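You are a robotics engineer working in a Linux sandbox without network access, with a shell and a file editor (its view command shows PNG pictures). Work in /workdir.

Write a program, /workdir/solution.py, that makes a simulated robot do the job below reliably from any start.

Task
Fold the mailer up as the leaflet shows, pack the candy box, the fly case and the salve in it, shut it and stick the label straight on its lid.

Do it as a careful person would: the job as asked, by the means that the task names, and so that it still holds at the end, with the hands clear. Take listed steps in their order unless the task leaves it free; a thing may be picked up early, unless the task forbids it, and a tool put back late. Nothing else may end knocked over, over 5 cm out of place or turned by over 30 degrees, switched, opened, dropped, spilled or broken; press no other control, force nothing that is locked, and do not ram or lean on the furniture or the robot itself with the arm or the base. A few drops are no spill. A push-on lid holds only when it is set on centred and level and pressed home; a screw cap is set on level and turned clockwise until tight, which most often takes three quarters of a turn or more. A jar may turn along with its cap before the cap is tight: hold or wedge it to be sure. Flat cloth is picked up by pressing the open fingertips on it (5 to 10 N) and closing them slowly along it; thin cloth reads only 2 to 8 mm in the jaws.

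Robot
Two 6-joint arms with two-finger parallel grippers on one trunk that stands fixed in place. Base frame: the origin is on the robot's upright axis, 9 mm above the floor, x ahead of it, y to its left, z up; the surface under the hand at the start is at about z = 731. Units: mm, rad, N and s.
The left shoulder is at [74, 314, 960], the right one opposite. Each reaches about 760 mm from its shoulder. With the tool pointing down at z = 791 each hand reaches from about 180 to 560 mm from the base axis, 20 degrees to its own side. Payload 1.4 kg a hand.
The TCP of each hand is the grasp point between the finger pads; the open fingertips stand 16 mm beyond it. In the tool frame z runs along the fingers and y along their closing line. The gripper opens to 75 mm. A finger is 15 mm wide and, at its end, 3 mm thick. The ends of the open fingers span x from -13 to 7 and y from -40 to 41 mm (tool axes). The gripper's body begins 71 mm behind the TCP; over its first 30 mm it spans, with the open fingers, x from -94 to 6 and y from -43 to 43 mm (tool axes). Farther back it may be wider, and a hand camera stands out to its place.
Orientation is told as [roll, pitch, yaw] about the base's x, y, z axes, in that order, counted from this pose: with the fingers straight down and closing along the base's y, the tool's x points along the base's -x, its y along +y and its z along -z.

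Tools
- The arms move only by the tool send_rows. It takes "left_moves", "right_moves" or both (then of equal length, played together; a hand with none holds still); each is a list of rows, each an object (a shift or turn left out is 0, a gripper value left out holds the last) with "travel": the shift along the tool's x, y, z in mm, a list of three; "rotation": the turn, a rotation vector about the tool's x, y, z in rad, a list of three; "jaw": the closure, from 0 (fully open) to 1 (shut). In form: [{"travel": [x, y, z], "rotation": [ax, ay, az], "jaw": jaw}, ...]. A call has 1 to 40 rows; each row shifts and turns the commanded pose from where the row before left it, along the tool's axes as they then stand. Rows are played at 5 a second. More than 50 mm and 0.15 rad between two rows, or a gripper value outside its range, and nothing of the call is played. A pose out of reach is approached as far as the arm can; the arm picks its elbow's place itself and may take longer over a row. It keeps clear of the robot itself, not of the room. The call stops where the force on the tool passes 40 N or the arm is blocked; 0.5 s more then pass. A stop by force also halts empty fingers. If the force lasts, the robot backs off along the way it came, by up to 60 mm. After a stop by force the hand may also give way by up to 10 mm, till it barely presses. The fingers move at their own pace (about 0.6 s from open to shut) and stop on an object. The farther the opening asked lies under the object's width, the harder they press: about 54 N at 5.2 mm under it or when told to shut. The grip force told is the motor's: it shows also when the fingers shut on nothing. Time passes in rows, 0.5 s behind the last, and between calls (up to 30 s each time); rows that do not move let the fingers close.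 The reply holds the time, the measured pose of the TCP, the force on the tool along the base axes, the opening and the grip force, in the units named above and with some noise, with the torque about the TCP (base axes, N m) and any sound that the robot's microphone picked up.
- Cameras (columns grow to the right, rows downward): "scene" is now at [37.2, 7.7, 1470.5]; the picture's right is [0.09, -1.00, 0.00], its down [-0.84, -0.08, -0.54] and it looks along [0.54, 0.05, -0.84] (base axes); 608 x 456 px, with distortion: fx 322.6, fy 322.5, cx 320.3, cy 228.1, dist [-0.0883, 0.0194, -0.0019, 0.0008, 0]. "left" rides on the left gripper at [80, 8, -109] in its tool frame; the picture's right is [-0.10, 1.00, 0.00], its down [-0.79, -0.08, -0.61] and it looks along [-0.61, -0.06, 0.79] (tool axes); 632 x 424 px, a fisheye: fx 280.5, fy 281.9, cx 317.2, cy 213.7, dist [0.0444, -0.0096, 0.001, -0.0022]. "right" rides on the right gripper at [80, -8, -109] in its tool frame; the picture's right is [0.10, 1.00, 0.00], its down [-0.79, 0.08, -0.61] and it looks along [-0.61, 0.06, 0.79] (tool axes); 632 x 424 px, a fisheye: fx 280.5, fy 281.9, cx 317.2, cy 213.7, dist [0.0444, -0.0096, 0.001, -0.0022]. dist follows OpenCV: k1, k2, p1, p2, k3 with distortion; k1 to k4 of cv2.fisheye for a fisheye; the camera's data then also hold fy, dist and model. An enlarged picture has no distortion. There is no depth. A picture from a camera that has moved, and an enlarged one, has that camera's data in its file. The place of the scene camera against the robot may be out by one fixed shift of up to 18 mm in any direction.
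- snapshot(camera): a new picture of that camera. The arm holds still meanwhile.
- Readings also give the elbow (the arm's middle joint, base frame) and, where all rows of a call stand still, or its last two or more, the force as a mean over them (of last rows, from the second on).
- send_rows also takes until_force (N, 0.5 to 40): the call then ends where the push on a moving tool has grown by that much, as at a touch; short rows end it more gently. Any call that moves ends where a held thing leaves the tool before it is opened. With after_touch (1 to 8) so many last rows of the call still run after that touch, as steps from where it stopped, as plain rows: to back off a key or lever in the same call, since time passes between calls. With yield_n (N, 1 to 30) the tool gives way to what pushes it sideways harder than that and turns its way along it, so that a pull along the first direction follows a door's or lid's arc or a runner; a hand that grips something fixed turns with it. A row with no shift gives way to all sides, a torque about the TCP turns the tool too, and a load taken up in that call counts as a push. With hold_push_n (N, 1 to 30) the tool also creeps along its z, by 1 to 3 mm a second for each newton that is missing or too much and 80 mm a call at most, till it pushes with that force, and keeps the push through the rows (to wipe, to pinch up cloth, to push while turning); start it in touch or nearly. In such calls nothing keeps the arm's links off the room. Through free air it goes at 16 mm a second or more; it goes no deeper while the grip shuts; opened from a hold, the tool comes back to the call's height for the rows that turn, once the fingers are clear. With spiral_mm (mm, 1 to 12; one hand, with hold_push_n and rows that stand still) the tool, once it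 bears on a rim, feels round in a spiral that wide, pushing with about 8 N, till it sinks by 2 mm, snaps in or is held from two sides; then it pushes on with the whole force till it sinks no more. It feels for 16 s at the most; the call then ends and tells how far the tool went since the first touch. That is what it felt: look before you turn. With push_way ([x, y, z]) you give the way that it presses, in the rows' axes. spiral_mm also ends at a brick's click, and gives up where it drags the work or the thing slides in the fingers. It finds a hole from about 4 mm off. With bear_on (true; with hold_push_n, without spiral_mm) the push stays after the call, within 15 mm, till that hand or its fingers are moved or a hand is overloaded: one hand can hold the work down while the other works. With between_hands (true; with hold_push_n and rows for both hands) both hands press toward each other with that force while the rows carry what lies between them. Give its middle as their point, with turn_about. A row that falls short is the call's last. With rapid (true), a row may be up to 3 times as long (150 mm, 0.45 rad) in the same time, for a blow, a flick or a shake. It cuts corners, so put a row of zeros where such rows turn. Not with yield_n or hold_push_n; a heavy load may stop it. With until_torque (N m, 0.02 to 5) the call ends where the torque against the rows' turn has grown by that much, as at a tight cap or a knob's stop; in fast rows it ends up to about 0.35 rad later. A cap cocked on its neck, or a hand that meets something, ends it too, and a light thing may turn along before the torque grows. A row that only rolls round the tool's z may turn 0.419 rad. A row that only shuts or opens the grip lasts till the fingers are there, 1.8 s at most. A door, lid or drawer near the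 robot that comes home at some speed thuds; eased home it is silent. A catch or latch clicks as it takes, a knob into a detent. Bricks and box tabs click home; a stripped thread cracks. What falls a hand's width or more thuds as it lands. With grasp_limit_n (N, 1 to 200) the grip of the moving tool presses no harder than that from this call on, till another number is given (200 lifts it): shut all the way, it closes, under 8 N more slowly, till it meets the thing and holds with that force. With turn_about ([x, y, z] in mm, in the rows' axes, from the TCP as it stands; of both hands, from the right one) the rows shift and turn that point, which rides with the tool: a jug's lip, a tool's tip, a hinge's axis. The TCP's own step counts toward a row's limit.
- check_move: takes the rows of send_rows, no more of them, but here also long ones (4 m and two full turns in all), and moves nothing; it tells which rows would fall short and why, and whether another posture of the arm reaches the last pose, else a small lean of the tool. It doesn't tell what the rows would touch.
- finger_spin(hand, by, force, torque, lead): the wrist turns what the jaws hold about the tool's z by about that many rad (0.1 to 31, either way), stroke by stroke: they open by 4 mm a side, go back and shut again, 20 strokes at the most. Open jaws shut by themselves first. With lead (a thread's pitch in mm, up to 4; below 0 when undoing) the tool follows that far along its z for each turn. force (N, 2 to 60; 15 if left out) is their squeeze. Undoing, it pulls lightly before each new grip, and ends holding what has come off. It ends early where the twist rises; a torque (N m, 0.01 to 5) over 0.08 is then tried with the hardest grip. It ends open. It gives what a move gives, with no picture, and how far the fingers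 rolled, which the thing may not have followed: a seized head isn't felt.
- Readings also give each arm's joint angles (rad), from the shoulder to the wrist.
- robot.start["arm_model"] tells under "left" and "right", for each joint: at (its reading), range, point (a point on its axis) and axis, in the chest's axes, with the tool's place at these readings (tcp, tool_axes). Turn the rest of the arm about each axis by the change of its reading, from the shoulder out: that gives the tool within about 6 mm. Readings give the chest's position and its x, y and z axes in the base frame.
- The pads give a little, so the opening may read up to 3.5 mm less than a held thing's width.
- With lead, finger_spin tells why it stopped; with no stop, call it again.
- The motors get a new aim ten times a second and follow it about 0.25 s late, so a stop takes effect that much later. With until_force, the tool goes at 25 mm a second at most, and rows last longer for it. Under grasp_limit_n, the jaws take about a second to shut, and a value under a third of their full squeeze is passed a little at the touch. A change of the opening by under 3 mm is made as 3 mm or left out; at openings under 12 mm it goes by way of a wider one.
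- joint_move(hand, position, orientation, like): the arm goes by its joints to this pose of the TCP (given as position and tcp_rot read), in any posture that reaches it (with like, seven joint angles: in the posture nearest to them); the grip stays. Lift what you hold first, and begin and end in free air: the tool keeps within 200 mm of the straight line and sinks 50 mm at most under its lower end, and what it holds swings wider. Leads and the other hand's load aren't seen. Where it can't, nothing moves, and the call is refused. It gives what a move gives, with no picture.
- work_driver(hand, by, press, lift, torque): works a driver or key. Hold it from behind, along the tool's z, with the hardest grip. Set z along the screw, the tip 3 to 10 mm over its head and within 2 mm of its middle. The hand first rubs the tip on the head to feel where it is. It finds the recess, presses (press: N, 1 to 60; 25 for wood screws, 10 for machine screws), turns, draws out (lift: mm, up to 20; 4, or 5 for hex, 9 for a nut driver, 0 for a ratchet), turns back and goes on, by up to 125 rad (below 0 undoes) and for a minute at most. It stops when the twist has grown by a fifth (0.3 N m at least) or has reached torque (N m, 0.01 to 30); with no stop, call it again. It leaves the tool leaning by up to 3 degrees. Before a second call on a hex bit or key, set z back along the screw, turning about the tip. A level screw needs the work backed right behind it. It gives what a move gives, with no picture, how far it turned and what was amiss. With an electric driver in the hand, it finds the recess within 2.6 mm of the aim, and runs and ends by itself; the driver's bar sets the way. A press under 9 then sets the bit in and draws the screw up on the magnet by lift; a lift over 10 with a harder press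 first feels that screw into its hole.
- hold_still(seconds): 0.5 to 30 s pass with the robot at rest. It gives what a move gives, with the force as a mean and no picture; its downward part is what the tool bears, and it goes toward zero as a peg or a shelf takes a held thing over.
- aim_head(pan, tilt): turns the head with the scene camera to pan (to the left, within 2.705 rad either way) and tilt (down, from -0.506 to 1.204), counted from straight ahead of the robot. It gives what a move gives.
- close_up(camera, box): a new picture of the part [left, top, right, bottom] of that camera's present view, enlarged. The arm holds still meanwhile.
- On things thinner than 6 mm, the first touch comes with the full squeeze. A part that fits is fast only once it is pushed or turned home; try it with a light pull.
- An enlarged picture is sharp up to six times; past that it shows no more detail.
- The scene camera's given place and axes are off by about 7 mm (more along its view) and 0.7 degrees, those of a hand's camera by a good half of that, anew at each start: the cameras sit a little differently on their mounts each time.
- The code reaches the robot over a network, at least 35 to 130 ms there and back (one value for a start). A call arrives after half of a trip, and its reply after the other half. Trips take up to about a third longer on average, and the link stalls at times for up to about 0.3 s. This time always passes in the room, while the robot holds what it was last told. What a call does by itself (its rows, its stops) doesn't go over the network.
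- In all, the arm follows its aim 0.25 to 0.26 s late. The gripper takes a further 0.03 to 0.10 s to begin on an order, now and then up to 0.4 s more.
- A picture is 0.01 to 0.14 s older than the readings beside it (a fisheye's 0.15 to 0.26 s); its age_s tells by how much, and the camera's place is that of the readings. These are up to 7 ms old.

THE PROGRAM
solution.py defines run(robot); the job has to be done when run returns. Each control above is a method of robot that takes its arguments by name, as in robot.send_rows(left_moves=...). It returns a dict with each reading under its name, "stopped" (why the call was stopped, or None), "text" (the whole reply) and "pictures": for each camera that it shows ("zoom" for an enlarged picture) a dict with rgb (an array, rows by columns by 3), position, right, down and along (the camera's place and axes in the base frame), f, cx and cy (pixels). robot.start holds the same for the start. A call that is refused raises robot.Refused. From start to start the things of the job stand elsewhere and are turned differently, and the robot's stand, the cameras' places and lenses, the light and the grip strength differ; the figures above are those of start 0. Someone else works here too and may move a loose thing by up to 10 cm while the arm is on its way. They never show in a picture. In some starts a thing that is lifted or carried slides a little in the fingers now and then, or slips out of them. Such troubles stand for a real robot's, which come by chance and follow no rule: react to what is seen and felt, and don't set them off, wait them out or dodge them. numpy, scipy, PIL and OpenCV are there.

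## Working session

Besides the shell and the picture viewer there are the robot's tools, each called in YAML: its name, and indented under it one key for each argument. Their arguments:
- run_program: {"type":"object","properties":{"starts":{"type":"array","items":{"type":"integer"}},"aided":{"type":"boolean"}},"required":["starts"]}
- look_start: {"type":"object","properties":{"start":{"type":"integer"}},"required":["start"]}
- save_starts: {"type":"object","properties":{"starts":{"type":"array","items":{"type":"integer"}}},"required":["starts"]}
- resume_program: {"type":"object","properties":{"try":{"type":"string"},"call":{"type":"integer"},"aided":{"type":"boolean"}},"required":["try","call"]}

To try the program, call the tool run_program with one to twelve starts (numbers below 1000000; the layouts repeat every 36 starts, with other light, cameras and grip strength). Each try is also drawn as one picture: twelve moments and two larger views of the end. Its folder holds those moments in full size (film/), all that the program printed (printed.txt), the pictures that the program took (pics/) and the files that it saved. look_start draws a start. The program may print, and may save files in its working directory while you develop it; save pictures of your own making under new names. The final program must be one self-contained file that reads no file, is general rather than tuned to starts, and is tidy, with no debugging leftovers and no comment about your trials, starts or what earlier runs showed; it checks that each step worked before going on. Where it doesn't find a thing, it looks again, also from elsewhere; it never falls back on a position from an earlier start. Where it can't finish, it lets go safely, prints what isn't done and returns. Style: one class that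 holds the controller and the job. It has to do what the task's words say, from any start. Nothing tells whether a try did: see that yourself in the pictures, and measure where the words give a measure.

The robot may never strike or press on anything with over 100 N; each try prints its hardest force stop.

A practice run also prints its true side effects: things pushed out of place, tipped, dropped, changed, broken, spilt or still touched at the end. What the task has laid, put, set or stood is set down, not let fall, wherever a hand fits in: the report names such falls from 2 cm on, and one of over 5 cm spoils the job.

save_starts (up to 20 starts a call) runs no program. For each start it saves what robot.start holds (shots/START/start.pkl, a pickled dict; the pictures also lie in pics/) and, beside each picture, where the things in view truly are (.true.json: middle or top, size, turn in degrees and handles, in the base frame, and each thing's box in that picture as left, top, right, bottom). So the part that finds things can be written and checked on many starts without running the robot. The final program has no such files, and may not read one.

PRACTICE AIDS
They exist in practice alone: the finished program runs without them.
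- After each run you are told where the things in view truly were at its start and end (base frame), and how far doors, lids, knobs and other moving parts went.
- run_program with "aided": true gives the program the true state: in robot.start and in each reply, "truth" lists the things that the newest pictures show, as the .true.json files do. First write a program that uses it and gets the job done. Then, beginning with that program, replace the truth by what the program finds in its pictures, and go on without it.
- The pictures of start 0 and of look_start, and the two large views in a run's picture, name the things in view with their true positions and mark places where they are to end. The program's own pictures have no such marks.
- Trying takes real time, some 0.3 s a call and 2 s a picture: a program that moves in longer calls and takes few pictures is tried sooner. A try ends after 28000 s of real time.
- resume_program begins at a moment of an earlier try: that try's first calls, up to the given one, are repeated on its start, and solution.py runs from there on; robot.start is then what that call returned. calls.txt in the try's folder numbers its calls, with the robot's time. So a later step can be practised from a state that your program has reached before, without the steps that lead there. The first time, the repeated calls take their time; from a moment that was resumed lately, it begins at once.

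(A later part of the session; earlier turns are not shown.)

View /workdir/a.png

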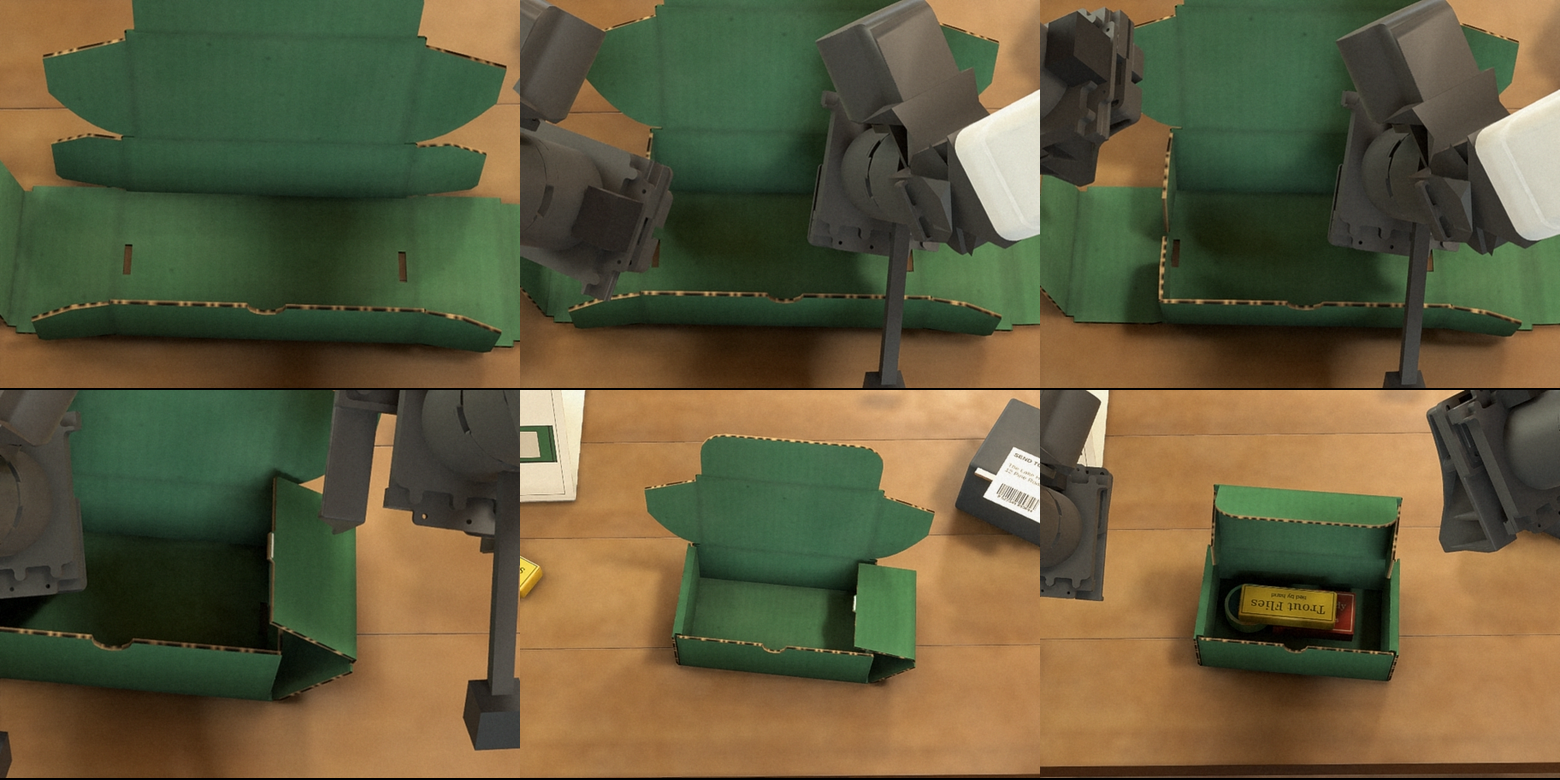

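```bash
cd /workdir && ls && wc -l *.py
```

```text
a.png
an1.py
an2.py
an3.py
an4.py
an5.py
b.png
base.py
cal_all.pkl
card.py
ctl.py
data29.pkl
dev.py
dry.py
e.py
e1.py
geo.py
job.py
last.sh
m0.png
m1.png
m2.png
mk.py
mkdata.py
mont.py
off.py
pics
rect.py
runs
shots
solution.py
start0
summ.py
t.py
t2.py
top.py
vis.py
    15 an1.py
    30 an2.py
    16 an3.py
    13 an4.py
    15 an5.py
   182 base.py
    39 card.py
   258 ctl.py
    49 dev.py
    39 dry.py
    21 e.py
    24 e1.py
    13 geo.py
   265 job.py
    10 mk.py
    19 mkdata.py
    10 mont.py
    41 off.py
    31 rect.py
   907 solution.py
     9 summ.py
     8 t.py
    12 t2.py
    12 top.py
    81 vis.py
  2119 total
```

```bash
cd /workdir && cat base.py card.py vis.py
```

```text
import re

import numpy as np
import cv2
from scipy.optimize import least_squares
from scipy.spatial.transform import Rotation as Rot

DOWN = np.diag([-1.0, 1.0, -1.0])
HANDS = ("left", "right")
TIP = 16.0


def unit(v):
    v = np.asarray(v, float)
    return v / np.linalg.norm(v, axis=-1, keepdims=True)


def turn(axis, degrees):
    return cv2.Rodrigues(unit(axis) * np.radians(degrees))[0]


def frame(place=(0, 0, 0), axes=None):
    T = np.eye(4)
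    T[:3, 3] = place
    if axes is not None:
        T[:3, :3] = axes
    return T


def small(x):
    """The frame for a shift and a rotation vector."""
    return frame(x[:3], cv2.Rodrigues(np.array(x[3:6], float))[0])


def rotvec(R):
    return Rot.from_matrix(R[:3, :3]).as_rotvec()


def inv(T):
    return frame(-T[:3, :3].T @ T[:3, 3], T[:3, :3].T)


def put(T, points):
    return np.asarray(points, float) @ T[:3, :3].T + T[:3, 3]


def about(point, axis, degrees):
    R = turn(axis, degrees)
    return frame(np.asarray(point, float) - R @ point, R)


def between(A, B, t):
    R = cv2.Rodrigues(rotvec(A[:3, :3].T @ B[:3, :3]) * t)[0]
    return frame(A[:3, 3] + t * (B[:3, 3] - A[:3, 3]), A[:3, :3] @ R)


def camera_frame(pic):
    return frame(pic["position"], Rot.from_matrix(np.array([pic["right"], pic["down"], pic["along"]]).T).as_matrix())


def project(pic, points):
    """Pixels of points that are given in the camera's frame."""
    x, y, z = np.moveaxis(np.asarray(points, float), -1, 0)
    k = pic.get("dist")
    if pic.get("model") == "fisheye":
        r = np.maximum(np.hypot(x, y), 1e-9)
        a = np.minimum(np.arctan2(r, z), 1.5)
        s = a * (1 + k[0] * a**2 + k[1] * a**4 + k[2] * a**6 + k[3] * a**8) / r
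        u, v = x * s, y * s
    else:
        u, v = x / np.maximum(z, 1.0), y / np.maximum(z, 1.0)
        if k is not None:
            q = u * u + v * v
            s = 1 + k[0] * q + k[1] * q * q + k[4] * q**3
            u, v = (u * s + 2 * k[2] * u * v + k[3] * (q + 2 * u * u),
                    v * s + k[2] * (q + 2 * v * v) + 2 * k[3] * u * v)
    return np.stack([pic["cx"] + pic["f"] * u, pic["cy"] + pic.get("fy", pic["f"]) * v], -1)


def rays(pic, pixels):
    """Unit rays in the camera's frame through pixels."""
    p = np.asarray(pixels, float).reshape(-1, 1, 2)
    K = np.array([[pic["f"], 0, pic["cx"]], [0, pic.get("fy", pic["f"]), pic["cy"]], [0, 0, 1]])
    k = np.array(pic.get("dist", np.zeros(5)), float)
    undo = cv2.fisheye.undistortPoints if pic.get("model") == "fisheye" else cv2.undistortPoints
    return unit(np.c_[undo(p, K, k)[:, 0], np.ones(len(p))])


def sample(image, pixels):
    p = np.asarray(pixels, np.float32)
    out = cv2.remap(image, p.reshape(-1, p.shape[-2], 2), None, cv2.INTER_LINEAR)
    return out.reshape(p.shape[:-1] + image.shape[2:])


JOINTS = [0, 1, 3, 4, 5, 6]


def arm_model(start, hand):
    m = start["arm_model"][hand]
    chest = np.array(start["chest position"])
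    return dict(error=np.zeros((5, 6)), at=np.array(m["at"])[JOINTS], range=np.array(m["range"])[JOINTS],
                point=np.array(m["point"])[JOINTS] + chest, axis=unit(np.array(m["axis"])[JOINTS]),
                tool=frame(m["tcp"] + chest, Rot.from_matrix(np.array(m["tool_axes"]).T).as_matrix()))


def forward(arm, q):
    """The tool's frame, its Jacobian and the joints' places."""
    T = np.eye(4)
    axes, points = [], []
    for p, a, angle in zip(arm["point"], arm["axis"], q - arm["at"]):
        axes.append(T[:3, :3] @ a)
        points.append(put(T, p))
        R = cv2.Rodrigues(a * angle)[0]
        T = T @ frame(p - R @ p, R)
    T = T @ arm["tool"]
    axes, points = np.array(axes), np.array(points)
    return T, np.vstack([np.cross(axes, T[:3, 3] - points).T, axes.T]), points


def weight_torques(T, J, points):
    """About what the arm's own weight puts on each joint, in N m."""
    masses = [(1, 1.5, points[1:3].mean(0)), (2, 1.0, points[2:4].mean(0)), (3, 0.45, points[4]),
              (4, 0.4, points[5]), (5, 0.7, put(T, [-40, 0, -90]))]
    torques = np.zeros(6)
    for last, mass, centre in masses:
        lever = centre - points
        torques[:last + 1] += 0.0098 * mass * (J[4] * lever[:, 0] - J[3] * lever[:, 1])[:last + 1]
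    return torques


FLEX = np.array([1.5, 1.0, 1.5, 5, 5, 5]) / 1000
PLAY = 0.003


def true_tool(arm, q, push=None, error=None):
    """Where the tool really is at the motor angles q: base, joint zeros, sag and play corrected."""
    e = arm["error"] if error is None else error
    T, J, points = forward(arm, q)
    g = weight_torques(T, J, points)
    q = q + e[1] + e[2] * g + e[3] * np.tanh(g / 0.1)
    if push is not None:
        load = -J[:3].T @ push / 1000
        q = q + FLEX * load + PLAY * (np.tanh((g + load) / 0.1) - np.tanh(g / 0.1))
    return small(e[0]) @ forward(arm, q)[0]


def inverse(arm, goal, q):
    """Joint angles near q for a tool frame, and by how much (mm) they miss it."""
    weight = np.array([1, 1, 1, 200, 200, 200.0])
    for _ in range(40):
        T, J, _ = forward(arm, q)
        miss = weight * np.r_[goal[:3, 3] - T[:3, 3], cv2.Rodrigues(goal[:3, :3] @ T[:3, :3].T)[0].ravel()]
        if np.linalg.norm(miss) < 0.05:
            break
        J = J * weight[:, None]
        step = np.linalg.solve(J.T @ J + 20 * np.eye(6), J.T @ miss)
        q = np.clip(q + step * min(1, 0.4 / np.abs(step).max()), *arm["range"].T)
    return q, float(np.linalg.norm(miss))


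def string(a, b, radius, count):
    return np.c_[np.linspace(a, b, count), np.full(count, radius)]


HAND_BALLS = np.vstack([string([-44, 0, -100], [-44, 0, -166], 33, 4), string([-10, 0, -118], [65, 0, -118], 8, 6),
                        [[86, 0, -118, 20]], string([-3, 0, 8], [-8, 0, -60], 9, 6), string([-3, 0, 8], [-78, 0, -62], 9, 8)]
                       + [string([x, -33, -78], [x, 33, -78], 13, 4) for x in (-4, -30, -58, -84)])


def arm_balls(arm, q):
    """Balls (x, y, z, radius) that fill the hand, the wrist and the forearm."""
    T, J, points = forward(arm, q)
    hub = put(T, [-44, 0, -166])
    out = unit(points[4] - hub)
    balls = np.vstack([np.c_[put(T, HAND_BALLS[:, :3]), HAND_BALLS[:, 3]], string(points[2], points[3], 45, 7),
                       string(hub + 40 * out, hub + 72 * out, 36, 2), string(points[3], hub + 40 * out, 38, 3)])
    balls[:, :3] = put(true_tool(arm, q) @ inv(T), balls[:, :3])
    return balls


def ball_gap(a, b):
    return float((np.linalg.norm(a[:, None, :3] - b[None, :, :3], axis=2) - a[:, None, 3] - b[None, :, 3]).min())
def across(x, angle):
    """The fold about a crease that runs across the mailer at x."""
    return about([x, 0, 0], [0, -np.sign(x), 0], angle)


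def alongside(y, angle):
    """The fold about a crease that runs along the mailer at y."""
    return about([0, y, 0], [np.sign(y), 0, 0], angle)


def both_halves(half):
    return half + [(x, -y) for x, y in half[::-1] if y]


# The blank's panels in its own frame (x toward the lid, y to the left): parent, fold, crease and outline.
PANELS = {
    "base": (None, None, 0, both_halves([(-51.5, 93.3), (51.5, 93.3)])),
    "front": ("base", across, -51.5, both_halves([(-98.5, 0), (-100.5, 6.5), (-104.5, 10), (-109, 11.3), (-109, 90), (-51.5, 90)])),
    "back": ("base", across, 51.5, both_halves([(51.5, 90), (109.6, 90)])),
    "lid": ("back", across, 109.6, both_halves([(109.6, 82.2), (209.1, 82.2)])),
    "tuck": ("lid", across, 209.1, both_halves([(209.1, 76.7), (241, 76.7), (248.5, 75.2), (255, 71), (259.3, 64.5), (260.8, 56.7)])),
}
for side, s in (("left", 1), ("right", -1)):
    for name, parent, crease, outline in [
            ("front ear", "front", 90, [(-107, 90), (-105.5, 113), (-91.5, 136.5), (-58.5, 136.5), (-55, 133), (-55, 90)]),
            ("back ear", "back", 90, [(55, 90), (55, 133), (58.5, 136.5), (91.5, 136.5), (105.5, 113), (107, 90)]),
            ("wing", "lid", 82.2, [(111.5, 82.2), (116, 94.5), (124, 106), (133, 115), (146, 125), (156, 130), (185.5, 130), (202, 82.2)]),
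            ("outer", "base", 93.3, [(-52.5, 93.3), (-52.5, 151.3), (52.5, 151.3), (52.5, 93.3)]),
            ("top", side + " outer", 151.3, [(-48.5, 151.3), (-48.5, 158.2), (48.5, 158.2), (48.5, 151.3)]),
            ("inner", side + " top", 158.2, [(-48.5, 158.2), (-45, 213.5), (45, 213.5), (48.5, 158.2)])]:
        PANELS[side + " " + name] = (parent, alongside, s * crease, [(x, s * y) for x, y in outline[::s]])


def panel_frames(folds):
    """Where the folds (degrees by panel) have taken each panel from its place in the flat blank."""
    frames = {}
    for name, (parent, fold, crease, _) in PANELS.items():
        frames[name] = frames[parent] @ fold(crease, folds.get(name, 0.0)) if parent else np.eye(4)
    return frames
HALF_OUTLINE = [(-98.5, 0), (-100.5, 6.5), (-104.5, 10), (-109, 11.3), (-109, 90), (-107, 92), (-105.5, 113),
                (-91.5, 136.5), (-58.5, 136.5), (-55, 133), (-52.5, 135), (-52.5, 151.3), (-48.5, 152), (-45, 213.5),
                (45, 213.5), (48.5, 152), (52.5, 151.3), (52.5, 135), (55, 133), (58.5, 136.5), (91.5, 136.5),
                (105.5, 113), (107, 92), (111.5, 82.2), (116, 94.5), (124, 106), (133, 115), (146, 125), (156, 130),
                (185.5, 130), (202, 82.2), (209.1, 82.2), (209.5, 76.7), (241, 76.7), (248.5, 75.2), (255, 71),
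                (259.3, 64.5), (260.8, 56.7)]
OUTLINE = np.array(HALF_OUTLINE + [(x, -y) for x, y in HALF_OUTLINE[:0:-1]], float)


def along_edges(polygon, spacing=5.0):
    """Points on the longer edges of a clockwise polygon, with their outward normals."""
    points, normals = [], []
    for a, b in zip(polygon, np.roll(polygon, -1, 0)):
        length = np.linalg.norm(b - a)
        n = int((length - 2) / spacing)
        for t in (np.arange(n) + 1) / (n + 1):
            points.append([*(a + t * (b - a)), 0])
            normals.append([(a[1] - b[1]) / length, (b[0] - a[0]) / length, 0])
    return np.array(points), np.array(normals)


def greenness(pic):
    if "green" not in pic:
        rgb = cv2.GaussianBlur(pic["rgb"].astype(np.float32), (0, 0), 0.7)
        pic["green"] = (rgb[..., 1] - rgb[..., 0]) / (rgb[..., 1] + rgb[..., 0] + 20)
    return pic["green"]


def find_edges(pic, T, points, normals, reach):
    """Where green gives way to wood near the projected points: pixels, normals, which were found."""
    P = put(T, points)
    p = project(pic, P)
    t = unit(project(pic, put(T, points + np.cross(normals, [0, 0, 1]))) - p + 1e-9)
    n = np.c_[t[:, 1], -t[:, 0]]
    n *= np.sign(np.sum(n * (project(pic, put(T, points + normals)) - p), 1))[:, None]
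    s = np.arange(-reach - 3, reach + 3.1, 0.5)
    g = sample(greenness(pic), p[:, None] + s[:, None] * n[:, None])
    inside, outside = g[:, :-12], g[:, 12:]
    score = (g[:, 4:-8] - g[:, 8:-4]) * (inside > 0.06) * (outside < -0.025)
    k = np.argmax(score * (1 - 0.3 * np.abs(s[6:-6]) / reach), 1)
    i = np.arange(len(p))
    window = g[i[:, None], k[:, None] + np.arange(13)]
    share = (window - window[:, -1:]) / np.maximum(window[:, :1] - window[:, -1:], 1e-3)
    offset = s[k] + 0.5 * (np.clip(share, 0, 1).sum(1) - 0.5)
    return p + offset[:, None] * n, n, (score[i, k] > 0.05) & (unit(P)[:, 2] > 0.45)


def fit_outline(pic, T, reaches=(25, 15, 8, 4, 3)):
    """The flat blank's frame in the camera's, from a guess T; also how many edge points agree."""
    points, normals = along_edges(OUTLINE)
    points[:, 2] = np.where(np.sum((inv(T)[:3, 3] - points) * normals, 1) > 0, 0.0, 1.5)
    x = np.zeros(6)
    for reach in reaches:
        q, n, ok = find_edges(pic, small(x) @ T, points, normals, reach)

        def miss(x):
            d = np.sum((project(pic, put(small(x) @ T, points[ok])) - q[ok]) * n[ok], 1)
            return np.r_[d, x[:3] / 15, x[3:] / 0.08]
        fit = least_squares(miss, x, loss="cauchy", f_scale=reach / 4, x_scale=[1, 1, 1, .005, .005, .005])
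        x = fit.x
    return small(x) @ T, int(np.sum(np.abs(fit.fun[:-6]) < 1)), int(ok.sum())


def match_outline(pic, T, yaws, span):
    """A rough frame of the flat blank in the plane z = 0 of the frame T, as the camera has it."""
    cell = 5.0
    ticks = np.arange(-span - 300, span + 301, cell)
    x, y = np.meshgrid(ticks, ticks)
    P = put(T, np.dstack([x, y, 0 * x]))
    g = sample(greenness(pic), project(pic, P)) * (unit(P)[..., 2] > 0.5)
    seen = (g > 0.08).astype(np.float32) - (g < -0.04)
    best = (-np.inf, None)
    for yaw in yaws:
        R = turn([0, 0, 1], yaw)
        shape = np.zeros((121, 121), np.float32)
        cv2.fillPoly(shape, [np.round(OUTLINE @ R[:2, :2].T / cell + 60).astype(np.int32)], 1)
        shape = 2 * shape - cv2.dilate(shape, np.ones((13, 13)))
        _, score, _, (i, j) = cv2.minMaxLoc(cv2.matchTemplate(seen, shape, cv2.TM_CCORR))
        if score > best[0]:
            best = (score, frame([i * cell - span, j * cell - span, 0], R))
    return T @ best[1]
```

```bash
cd /workdir && cat ctl.py dev.py mk.py last.sh
```

```text
FRICTION_LAG = np.array([4.5, 13, 9, 10, 8, 8]) / 1000
STIFFNESS = np.array([80, 80, 80, 10, 10, 10.0])
SIDE = {"left": 1, "right": -1}
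OTHER = {"left": "right", "right": "left"}
PARK = {h: frame([215, SIDE[h] * 400, 1000], DOWN) for h in HANDS}
ERROR_SPREAD = np.array([[20, 20, 20, .02, .02, .03], [.01, .02, .02, .04, .04, .08], [0, .001, .002, .006, .006, 0],
                         [0, 0, 0, .004, .004, .002], [4, 4, 4, .01, .01, .01]])


class Trouble(Exception):
    """A step that did not work."""


class Ctl:
    contact = {h: np.zeros(3) for h in HANDS}
    clicks = 0

    def __init__(self, robot):
        self.robot = robot
        self.state = robot.start
        self.arm = {h: arm_model(robot.start, h) for h in HANDS}
        self.sent = {h: self.reading(h) for h in HANDS}
        self.q = {h: self.motors(h) for h in HANDS}
        self.goal = dict(self.sent)
        self.box = np.eye(4)
        self.way = {h: np.zeros(6) for h in HANDS}
        self.trim = {h: np.zeros(6) for h in HANDS}
        self.push = {h: np.zeros(3) for h in HANDS}

    def reading(self, hand):
        R = Rot.from_euler("xyz", self.state[hand + "_tcp_rot"]).as_matrix()
        return frame(self.state[hand + "_position"], R @ DOWN)

    def motors(self, hand):
        return inverse(self.arm[hand], self.reading(hand), np.array(self.state[hand + "_joint angles"])[JOINTS])[0]

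    def tool(self, hand):
        return true_tool(self.arm[hand], self.motors(hand), -np.array(self.state[hand + "_wrist_force"]) * self.push[hand].any())

    def solve(self, hand, goal, q, push=None):
        """Motor angles that bring the real tool to goal, and the miss in mm."""
        arm = self.arm[hand]
        for _ in range(4):
            before = q
            q, miss = inverse(arm, goal @ inv(true_tool(arm, q, push)) @ forward(arm, q)[0], q)
            if np.abs(q - before).max() < 0.02:
                break
        return q, miss

    def move(self, paths, speed=150, jaw=None, push=None, rest=0, **options):
        """Lead the hands along their lists of frames, together. push: the force (N) to end with."""
        paths = {h: p if isinstance(p, list) else [p] for h, p in paths.items()}
        jaw, push = jaw or {}, push or {}
        legs = max([len(p) for p in paths.values()] + [1])
        for h in [*jaw, *push]:
            paths.setdefault(h, [self.goal[h]] * legs)
        forces = {h: np.broadcast_to(push.get(h, (0, 0, 0)), (legs, 3)) @ self.box[:3, :3].T for h in paths}
        plan, gap, worst = {h: [] for h in paths}, 99, 0
        for leg in range(legs):
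            gaps = [inv(self.goal[h]) @ path[leg] for h, path in paths.items()]
            count = 1 + int(max(max(np.linalg.norm(D[:3, 3]) / (speed / 5),
                                    np.linalg.norm(rotvec(D)) / min(0.12, speed / 400)) for D in gaps))
            for h, path in paths.items():
                first, force = self.goal[h], self.push[h]
                for t in np.arange(1, count + 1) / count:
                    self.goal[h] = between(first, path[leg], t)
                    self.push[h] = force + t * (forces[h][leg] - force)
                    q, miss = self.solve(h, self.goal[h], self.q[h], self.push[h])
                    if miss > 2:
                        worst = max(worst, miss)
                    self.way[h] = np.clip(self.way[h] + (q - self.q[h]) / 0.003, -1, 1)
                    self.trim[h] *= np.exp(-np.abs(q - self.q[h]) / 0.05)
                    self.q[h] = q
                    plan[h].append(self.aim(h))
                gap = min(gap, ball_gap(*[arm_balls(self.arm[h], self.q[h]) for h in HANDS]))
        if gap < 12 or worst:
            print("   gap", round(gap), "reach", round(worst))
        self.play(plan, jaw, rest, **options)

    def aim(self, hand):
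        """The pose to command so that the motors come to self.q, against friction and the wanted push."""
        arm, q = self.arm[hand], self.q[hand]
        T, J, _ = forward(arm, q)
        give = J.T @ np.r_[self.push[hand], np.cross(T[:3, :3] @ self.contact[hand], self.push[hand])] / 1000 / STIFFNESS
        return forward(arm, np.clip(q + FRICTION_LAG * self.way[hand] + self.trim[hand] + give, *arm["range"].T))[0]

    def play(self, plan, jaw, rest=0, **options):
        """Send the rows that lead through the planned poses; go on where card merely slid off a finger."""
        for _ in range(6):
            rows, origins = {h: [] for h in plan}, []
            for index, poses in enumerate(zip(*plan.values())):
                gaps = [inv(self.sent[h]) @ T for h, T in zip(plan, poses)]
                parts = 1 + int(max(max(np.linalg.norm(D[:3, 3]) / 49, np.linalg.norm(rotvec(D)) / 0.148) for D in gaps))
                origins += [index] * parts
                for h, T in zip(plan, poses):
                    for left in range(parts, 0, -1):
                        step = between(self.sent[h], T, 1 / left)
                        D, self.sent[h] = inv(self.sent[h]) @ step, step
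                        rows[h].append({"travel": D[:3, 3].tolist(), "rotation": rotvec(D).tolist()})
            for h, opening in jaw.items():
                rows[h][0]["jaw"] = float(np.clip(1 - opening / 75, 0, 1))
            rows = {h + "_moves": r + [{}] * rest for h, r in rows.items()}
            origins += origins[-1:] * rest
            for first in range(0, len(origins), 40):
                self.state = self.robot.send_rows(**{key: r[first:first + 40] for key, r in rows.items()}, **options)
                for l in self.state['text'].split('\n'):
                    if not l.startswith(('left_','right_','left joints','right joints','clock','chest','head')): print('  !',l)
                self.clicks += "heard: click" in self.state["text"]
                if self.state["stopped"]:
                    break
            else:
                return
            why = self.state["stopped"]
            print('  forces',[self.state[h+'_wrist_force'] for h in HANDS])
            plan = {h: plan.get(h, [self.sent[h]] * (origins[-1] + 1)) for h in HANDS}
            self.sent = {h: self.reading(h) for h in HANDS}
            if "left the tool" not in why:
                break
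            row = first + int(re.search(r"row (\d+)|$", why).group(1) or 1)
            plan = {h: poses[origins[min(row, len(origins)) - 1]:] for h, poses in plan.items()}
        raise Trouble("a move was stopped: " + why)

    def settle(self, *hands, within=1.2):
        """Take out what friction has left between the goal and the tool, in free air."""
        for _ in range(4):
            off = [h for h in hands if np.linalg.norm(self.tool(h)[:3, 3] - self.goal[h][:3, 3]) > within]
            if not off:
                return
            for h in off:
                gap = self.q[h] - self.motors(h)
                back = (gap * self.way[h] < 0) & (np.abs(gap) > 0.0015)
                self.trim[h] = np.where(back, 0, self.trim[h] + 0.8 * gap)
                self.way[h] = np.where(back, 0.8 * np.sign(gap), self.way[h])
            self.play({h: [self.aim(h)] for h in off}, {})

    def at(self, point, axes, tip=(0, 0, TIP)):
        """The tool frame with these axes that has its point tip at point, both in the mailer's frame."""
        return self.box @ frame(point, axes) @ frame(-np.array(tip, float))

    def joint_move(self, hand, pose):
        angles = Rot.from_matrix(pose[:3, :3] @ DOWN).as_euler("xyz")
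        self.state = self.robot.joint_move(hand=hand, position=pose[:3, 3].tolist(), orientation=angles.tolist(),
                                           like=self.state[hand + "_joint angles"])
        self.sent[hand] = pose
        self.q[hand] = inverse(self.arm[hand], pose, self.motors(hand))[0]
        self.goal[hand] = true_tool(self.arm[hand], self.q[hand])

    def anchor(self, hand):
        """A stop leaves the commanded pose unknown; in free air, a move by the joints fixes it again."""
        pose = self.aim(hand)
        angles = Rot.from_matrix(pose[:3, :3] @ DOWN).as_euler("xyz")
        self.state = self.robot.joint_move(hand=hand, position=pose[:3, 3].tolist(), orientation=angles.tolist(),
                                           like=self.state[hand + "_joint angles"])
        self.sent[hand] = pose

    def look(self, point, radius):
        """An enlarged picture of the head's camera round a point; pic["T"] maps the world into it."""
        P = put(self.scene["T"], point)
        u, v = project(self.scene, P)
        half = max(radius * self.scene["f"] / P[2], 38)
        height, width = self.scene["rgb"].shape[:2]
        box = np.clip([u - half * 4 / 3, v - half, u + half * 4 / 3, v + half], 0, [width, height] * 2)
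        self.last = self.robot.close_up(camera="scene", box=[int(b) for b in box])
        pic = dict(self.last["pictures"]["zoom"])
        pic["T"] = inv(self.level @ camera_frame(pic))
        return pic

    def find_blank(self):
        self.move({h: [frame([215, self.goal[h][1, 3], 1000], DOWN), PARK[h]] for h in HANDS}, speed=220)
        for h in HANDS:
            self.joint_move(h, frame([0, 0, 15]) @ PARK[h])
        self.state = self.robot.aim_head(pan=0.08, tilt=1.05)
        self.scene = dict(self.robot.snapshot(camera="scene")["pictures"]["scene"])
        self.level = np.eye(4)
        C = camera_frame(self.scene)
        self.scene["T"] = inv(C)
        rough = C @ match_outline(self.scene, inv(C) @ frame([420, 0, 741]), range(0, 360, 5), 300)
        pic = self.look(put(rough, [50, 0, 0]), 240)
        T, good, _ = fit_outline(pic, pic["T"] @ rough)
        box = inv(pic["T"]) @ T
        self.box = frame(box[:3, 3], turn([0, 0, 1], heading(box)))
        self.level = self.box @ inv(box)
        self.scene["T"] = inv(self.level @ C)
        print('blank', self.box[:3, 3], heading(box), good)

    def fingertips(self, pics):
        """The pixels of the two open fingertips: the top ends of what looks alike in all the pictures."""
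        pic = pics[0]
        tint = np.std([greenness(p) for p in pics], 0) + np.mean([np.abs(greenness(p) - np.median(greenness(p)[360:400, 280:360])) for p in pics], 0)
        tips = []
        for u, v in project(pic, put(inv(pic["mount"]), FINGERTIPS)):
            du, dv = np.meshgrid(np.arange(-30, 30, 0.25), np.arange(-25, 45, 0.25))
            patch = sample(tint, np.dstack([u + du, v + dv]))
            dark = patch < (np.percentile(patch[-60:], 15) + np.median(patch[:100, 80:160])) / 2
            _, labels, stats, _ = cv2.connectedComponentsWithStats(dark.astype(np.uint8))
            finger = labels == 1 + np.argmax(stats[1:, 4])
            top = dv[finger].min()
            tips.append([u + du[finger & (dv < top + 2.5)].mean(), v + top])
        return np.array(tips)

    def calibrate(self, hand):
        """Find the arm's errors from views of the flat blank through the hand's own camera."""
        arm, s = self.arm[hand], SIDE[hand]
        views, pics = [], []
        shift = np.eye(4)
        centre = put(self.box, [40, 0, 0])
        for yaw, inward, forward_, dx, dy, height in CALIBRATION_VIEWS:
            R = turn([1, 0, 0], -s * inward) @ turn([0, 1, 0], -forward_) @ turn([0, 0, 1], -s * yaw) @ DOWN
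            for nearer in (0, 40, 80, 120, 160):
                place = centre + [dx, s * dy, height]
                goal = frame(place + nearer * unit((arm["point"][0] - place) * [1, 1, 0]), R)
                if self.solve(hand, goal, self.q[hand])[1] < 1:
                    break
            else:
                continue
            self.move({hand: goal}, speed=220, rest=1)
            pic = dict(self.robot.snapshot(camera=hand)["pictures"][hand])
            C = camera_frame(pic)
            pic["mount"] = inv(self.reading(hand)) @ C
            pics.append(pic)
            guess = inv(C) @ shift @ self.box
            T, good, found = fit_outline(pic, match_outline(pic, guess, range(-9, 10, 3), 60))
            print(hand, good, found)
            if good > 70 and good > 0.85 * found:
                views.append((self.motors(hand), self.box @ inv(T)))
        mount = between(pics[0]["mount"], pics[-1]["mount"], 0.5)
        tips = self.fingertips(pics)

        def miss(x):
            e = x.reshape(5, 6) * ERROR_SPREAD
            K = mount @ small(e[4])
            out = [x * 0.6, (project(pic, put(inv(K), FINGERTIPS)) - tips).ravel() * 1.5]
            for q, C in views:
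                E = K @ inv(C) @ true_tool(arm, q, error=e)
                out += [E[:3, 3], rotvec(E) * 200]
            return np.concatenate(out)
        fit = least_squares(miss, np.zeros(30), loss="soft_l1", f_scale=1.5, max_nfev=25)
        arm["error"] = fit.x.reshape(5, 6) * ERROR_SPREAD
        arm["mount"] = mount @ small(arm["error"][4])
        print(hand, 'cal', fit.fun[30:34].round(1), fit.fun[34:].reshape(-1, 6).std(0).round(2), '\n', fit.x.reshape(5, 6).round(1))
        self.goal[hand] = true_tool(arm, self.q[hand])
        self.move({hand: PARK[hand]}, speed=220)


def lean(yaw=0.0, left=0.0, ahead=0.0):
    """Tool axes: fingers down, turned by yaw, then swung to point to the left and ahead (degrees)."""
    return turn([1, 0, 0], left) @ turn([0, 1, 0], -ahead) @ turn([0, 0, 1], yaw) @ DOWN


def heading(T):
    return float(np.degrees(np.arctan2(T[1, 0], T[0, 0])))


FINGERTIPS = [[6.5, -39.3, 16], [6.5, 39.3, 16]]
CALIBRATION_VIEWS = [(0, 0, 0, -50, 30, 170), (-35, 20, 10, -60, 100, 130), (-10, 42, 0, -60, 150, 125),
                     (15, 35, 25, -130, 80, 125), (20, 0, 30, -160, 0, 125), (45, 10, 5, -60, -20, 125),
                     (60, -8, -8, -10, 130, 125), (90, 28, 0, -30, 170, 125), (90, 10, 30, -110, 60, 125),
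                     (130, 25, 15, -20, 90, 140)]
import pickle, time, base64, traceback
from PIL import Image
np.set_printoptions(precision=1,suppress=True,linewidth=200)
SHORT={'mailer front wall':'F','mailer back wall':'B','mailer lid':'lid','mailer tuck flap':'tuck'}
for _a,_b in (('left','L'),('right','R')):
    SHORT.update({f'mailer {_a} front ear':_b+'fe',f'mailer {_a} back ear':_b+'be',f'mailer {_a} outer wall':_b+'o',f'mailer {_a} wall top':_b+'t',f'mailer {_a} inner wall':_b+'i',f'mailer {_a} lid wing':_b+'w'})
class Count:
    def __init__(s,robot,n): s.r=robot; s.n=n; s.start=robot.start; s.Refused=robot.Refused
    def __getattr__(s,k):
        def f(**kw):
            s.n+=1; return getattr(s.r,k)(**kw)
        return f
class Dev(Top):
    def save(s,name):
        d={k:v for k,v in s.__dict__.items() if k not in('robot','last')}
        d['scene']={k:v for k,v in s.scene.items() if k not in('green',)}; d['scene']['rgb']=np.zeros((456,608,0),np.uint8); d['n']=s.robot.n
        pickle.dump(d,open(name+'.state','wb')); print('SAVED',name,'call',s.robot.n)
    def see(s,tag,r=190,at=(30,0,30),**f):
        pic=s.look(put(s.box,at),r); Image.fromarray(pic['rgb']).save('v_%03d_%s.png'%(s.robot.n,tag))
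        s.truth={t['name']:t for t in s.last.get('truth',[])}; m=s.truth.get('mailer',{})
        old=s.__dict__.setdefault('told',{}); new={v:s.truth[k]['now'] for k,v in SHORT.items() if k in s.truth and abs(s.truth[k]['now']-old.get(v,0))>1.5}
        if m: new.update({k:v for k,v in zip(('x','y','z','yaw','tilt'),(*m['centre'],m['yaw']+90,m['tilt'])) if abs(v-old.get(k,0))>1.5})
        old.update(new); print('[%s] %.0f'%(tag,s.state['clock']),' '.join('%s=%.0f'%kv for kv in new.items()))
        return pic
    def S(s,h,t,**f): s.rep(h); s.see(t,100,(0,80*SIDE[h],40),**f)
    def V(s,h,t,**f): s.rep(h); s.see(t,130,(20,40*SIDE[h],100),**f)
    def best(s,*a,**k): pass
    def cam(s,h,tag):
        Image.fromarray(s.robot.snapshot(camera=h)['pictures'][h]['rgb']).save('v_%03d_%s.png'%(s.robot.n,tag))
    def rep(s,h,tag='',off=(0,0,16)):
        m=np.array([1,SIDE[h],1]); f=lambda v:','.join('%.0f'%x for x in v*m); t=put(inv(s.box)@s.tool(h),off)
        print(tag,h[0].upper(),f(t),'err',f(t-put(inv(s.box)@s.goal[h],off)),'F',f(np.array(s.state[h+'_wrist_force'])),'w',s.state[h+'_gripper_width'],'g%.0f'%s.state[h+'_grip_force'],end=' ')
def run(robot):
    if STATE:
        j=Dev.__new__(Dev); j.__dict__.update(pickle.loads(base64.b64decode(STATE))); j.robot=Count(robot,j.n)
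    else: j=Dev(Count(robot,0))
    try: exp(j)
    except Exception as e: print(repr(e),[(f.name,f.lineno) for f in traceback.extract_tb(e.__traceback__)][1:]); j.see('err')
    print(' '*3000)
def retrue(s):
    s.see('true'); m=s.truth['mailer']
    T=frame([*m['centre'][:2],0],turn([0,0,1],m['yaw']+90))
    if not hasattr(s,'W'): s.W=s.box@inv(T)
    s.box=s.W@T
Dev.retrue=retrue
def need(s,name,lo,hi=999):
    for k,v in SHORT.items():
        if v==name and k in s.truth and not lo<=s.truth[k]['now']<=hi: raise Trouble(name+' bad')
Dev.need=need
import sys,base64,glob,pickle,os
# mk.py exp.py [statefile]
st=''
if len(sys.argv)>2:
    f=sys.argv[2]
    if not os.path.exists(f): f=sorted(glob.glob(f'runs/*{"_start"+sys.argv[3] if len(sys.argv)>3 else ""}/{f}.state'))[-1]
    b=open(f,'rb').read(); st=base64.b64encode(b).decode(); print('resume',f,'call',pickle.loads(b)['n'])
parts=[open(f).read() for f in ('base.py','card.py','vis.py','ctl.py')]
parts.append(open('job.py').read()+'\nTop=Job\n' if os.path.exists('job.py') else 'Top=Ctl\n')
open('solution.py','w').write('\n\n'.join(parts)+f'\nSTATE={st!r}\n'+open('dev.py').read()+open(sys.argv[1]).read())
#!/bin/bash
# last.sh [cols] [width]: print newest run's output, montage of v_ pictures into a.png
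d=$(ls -d runs/* | tail -1); echo $d; grep -v '^ *$' $d/printed.txt | cut -c1-260
ls $d/v_*.png >/dev/null 2>&1 && python3 mont.py ${1:-3} ${2:-480} $d/v_*.png
```

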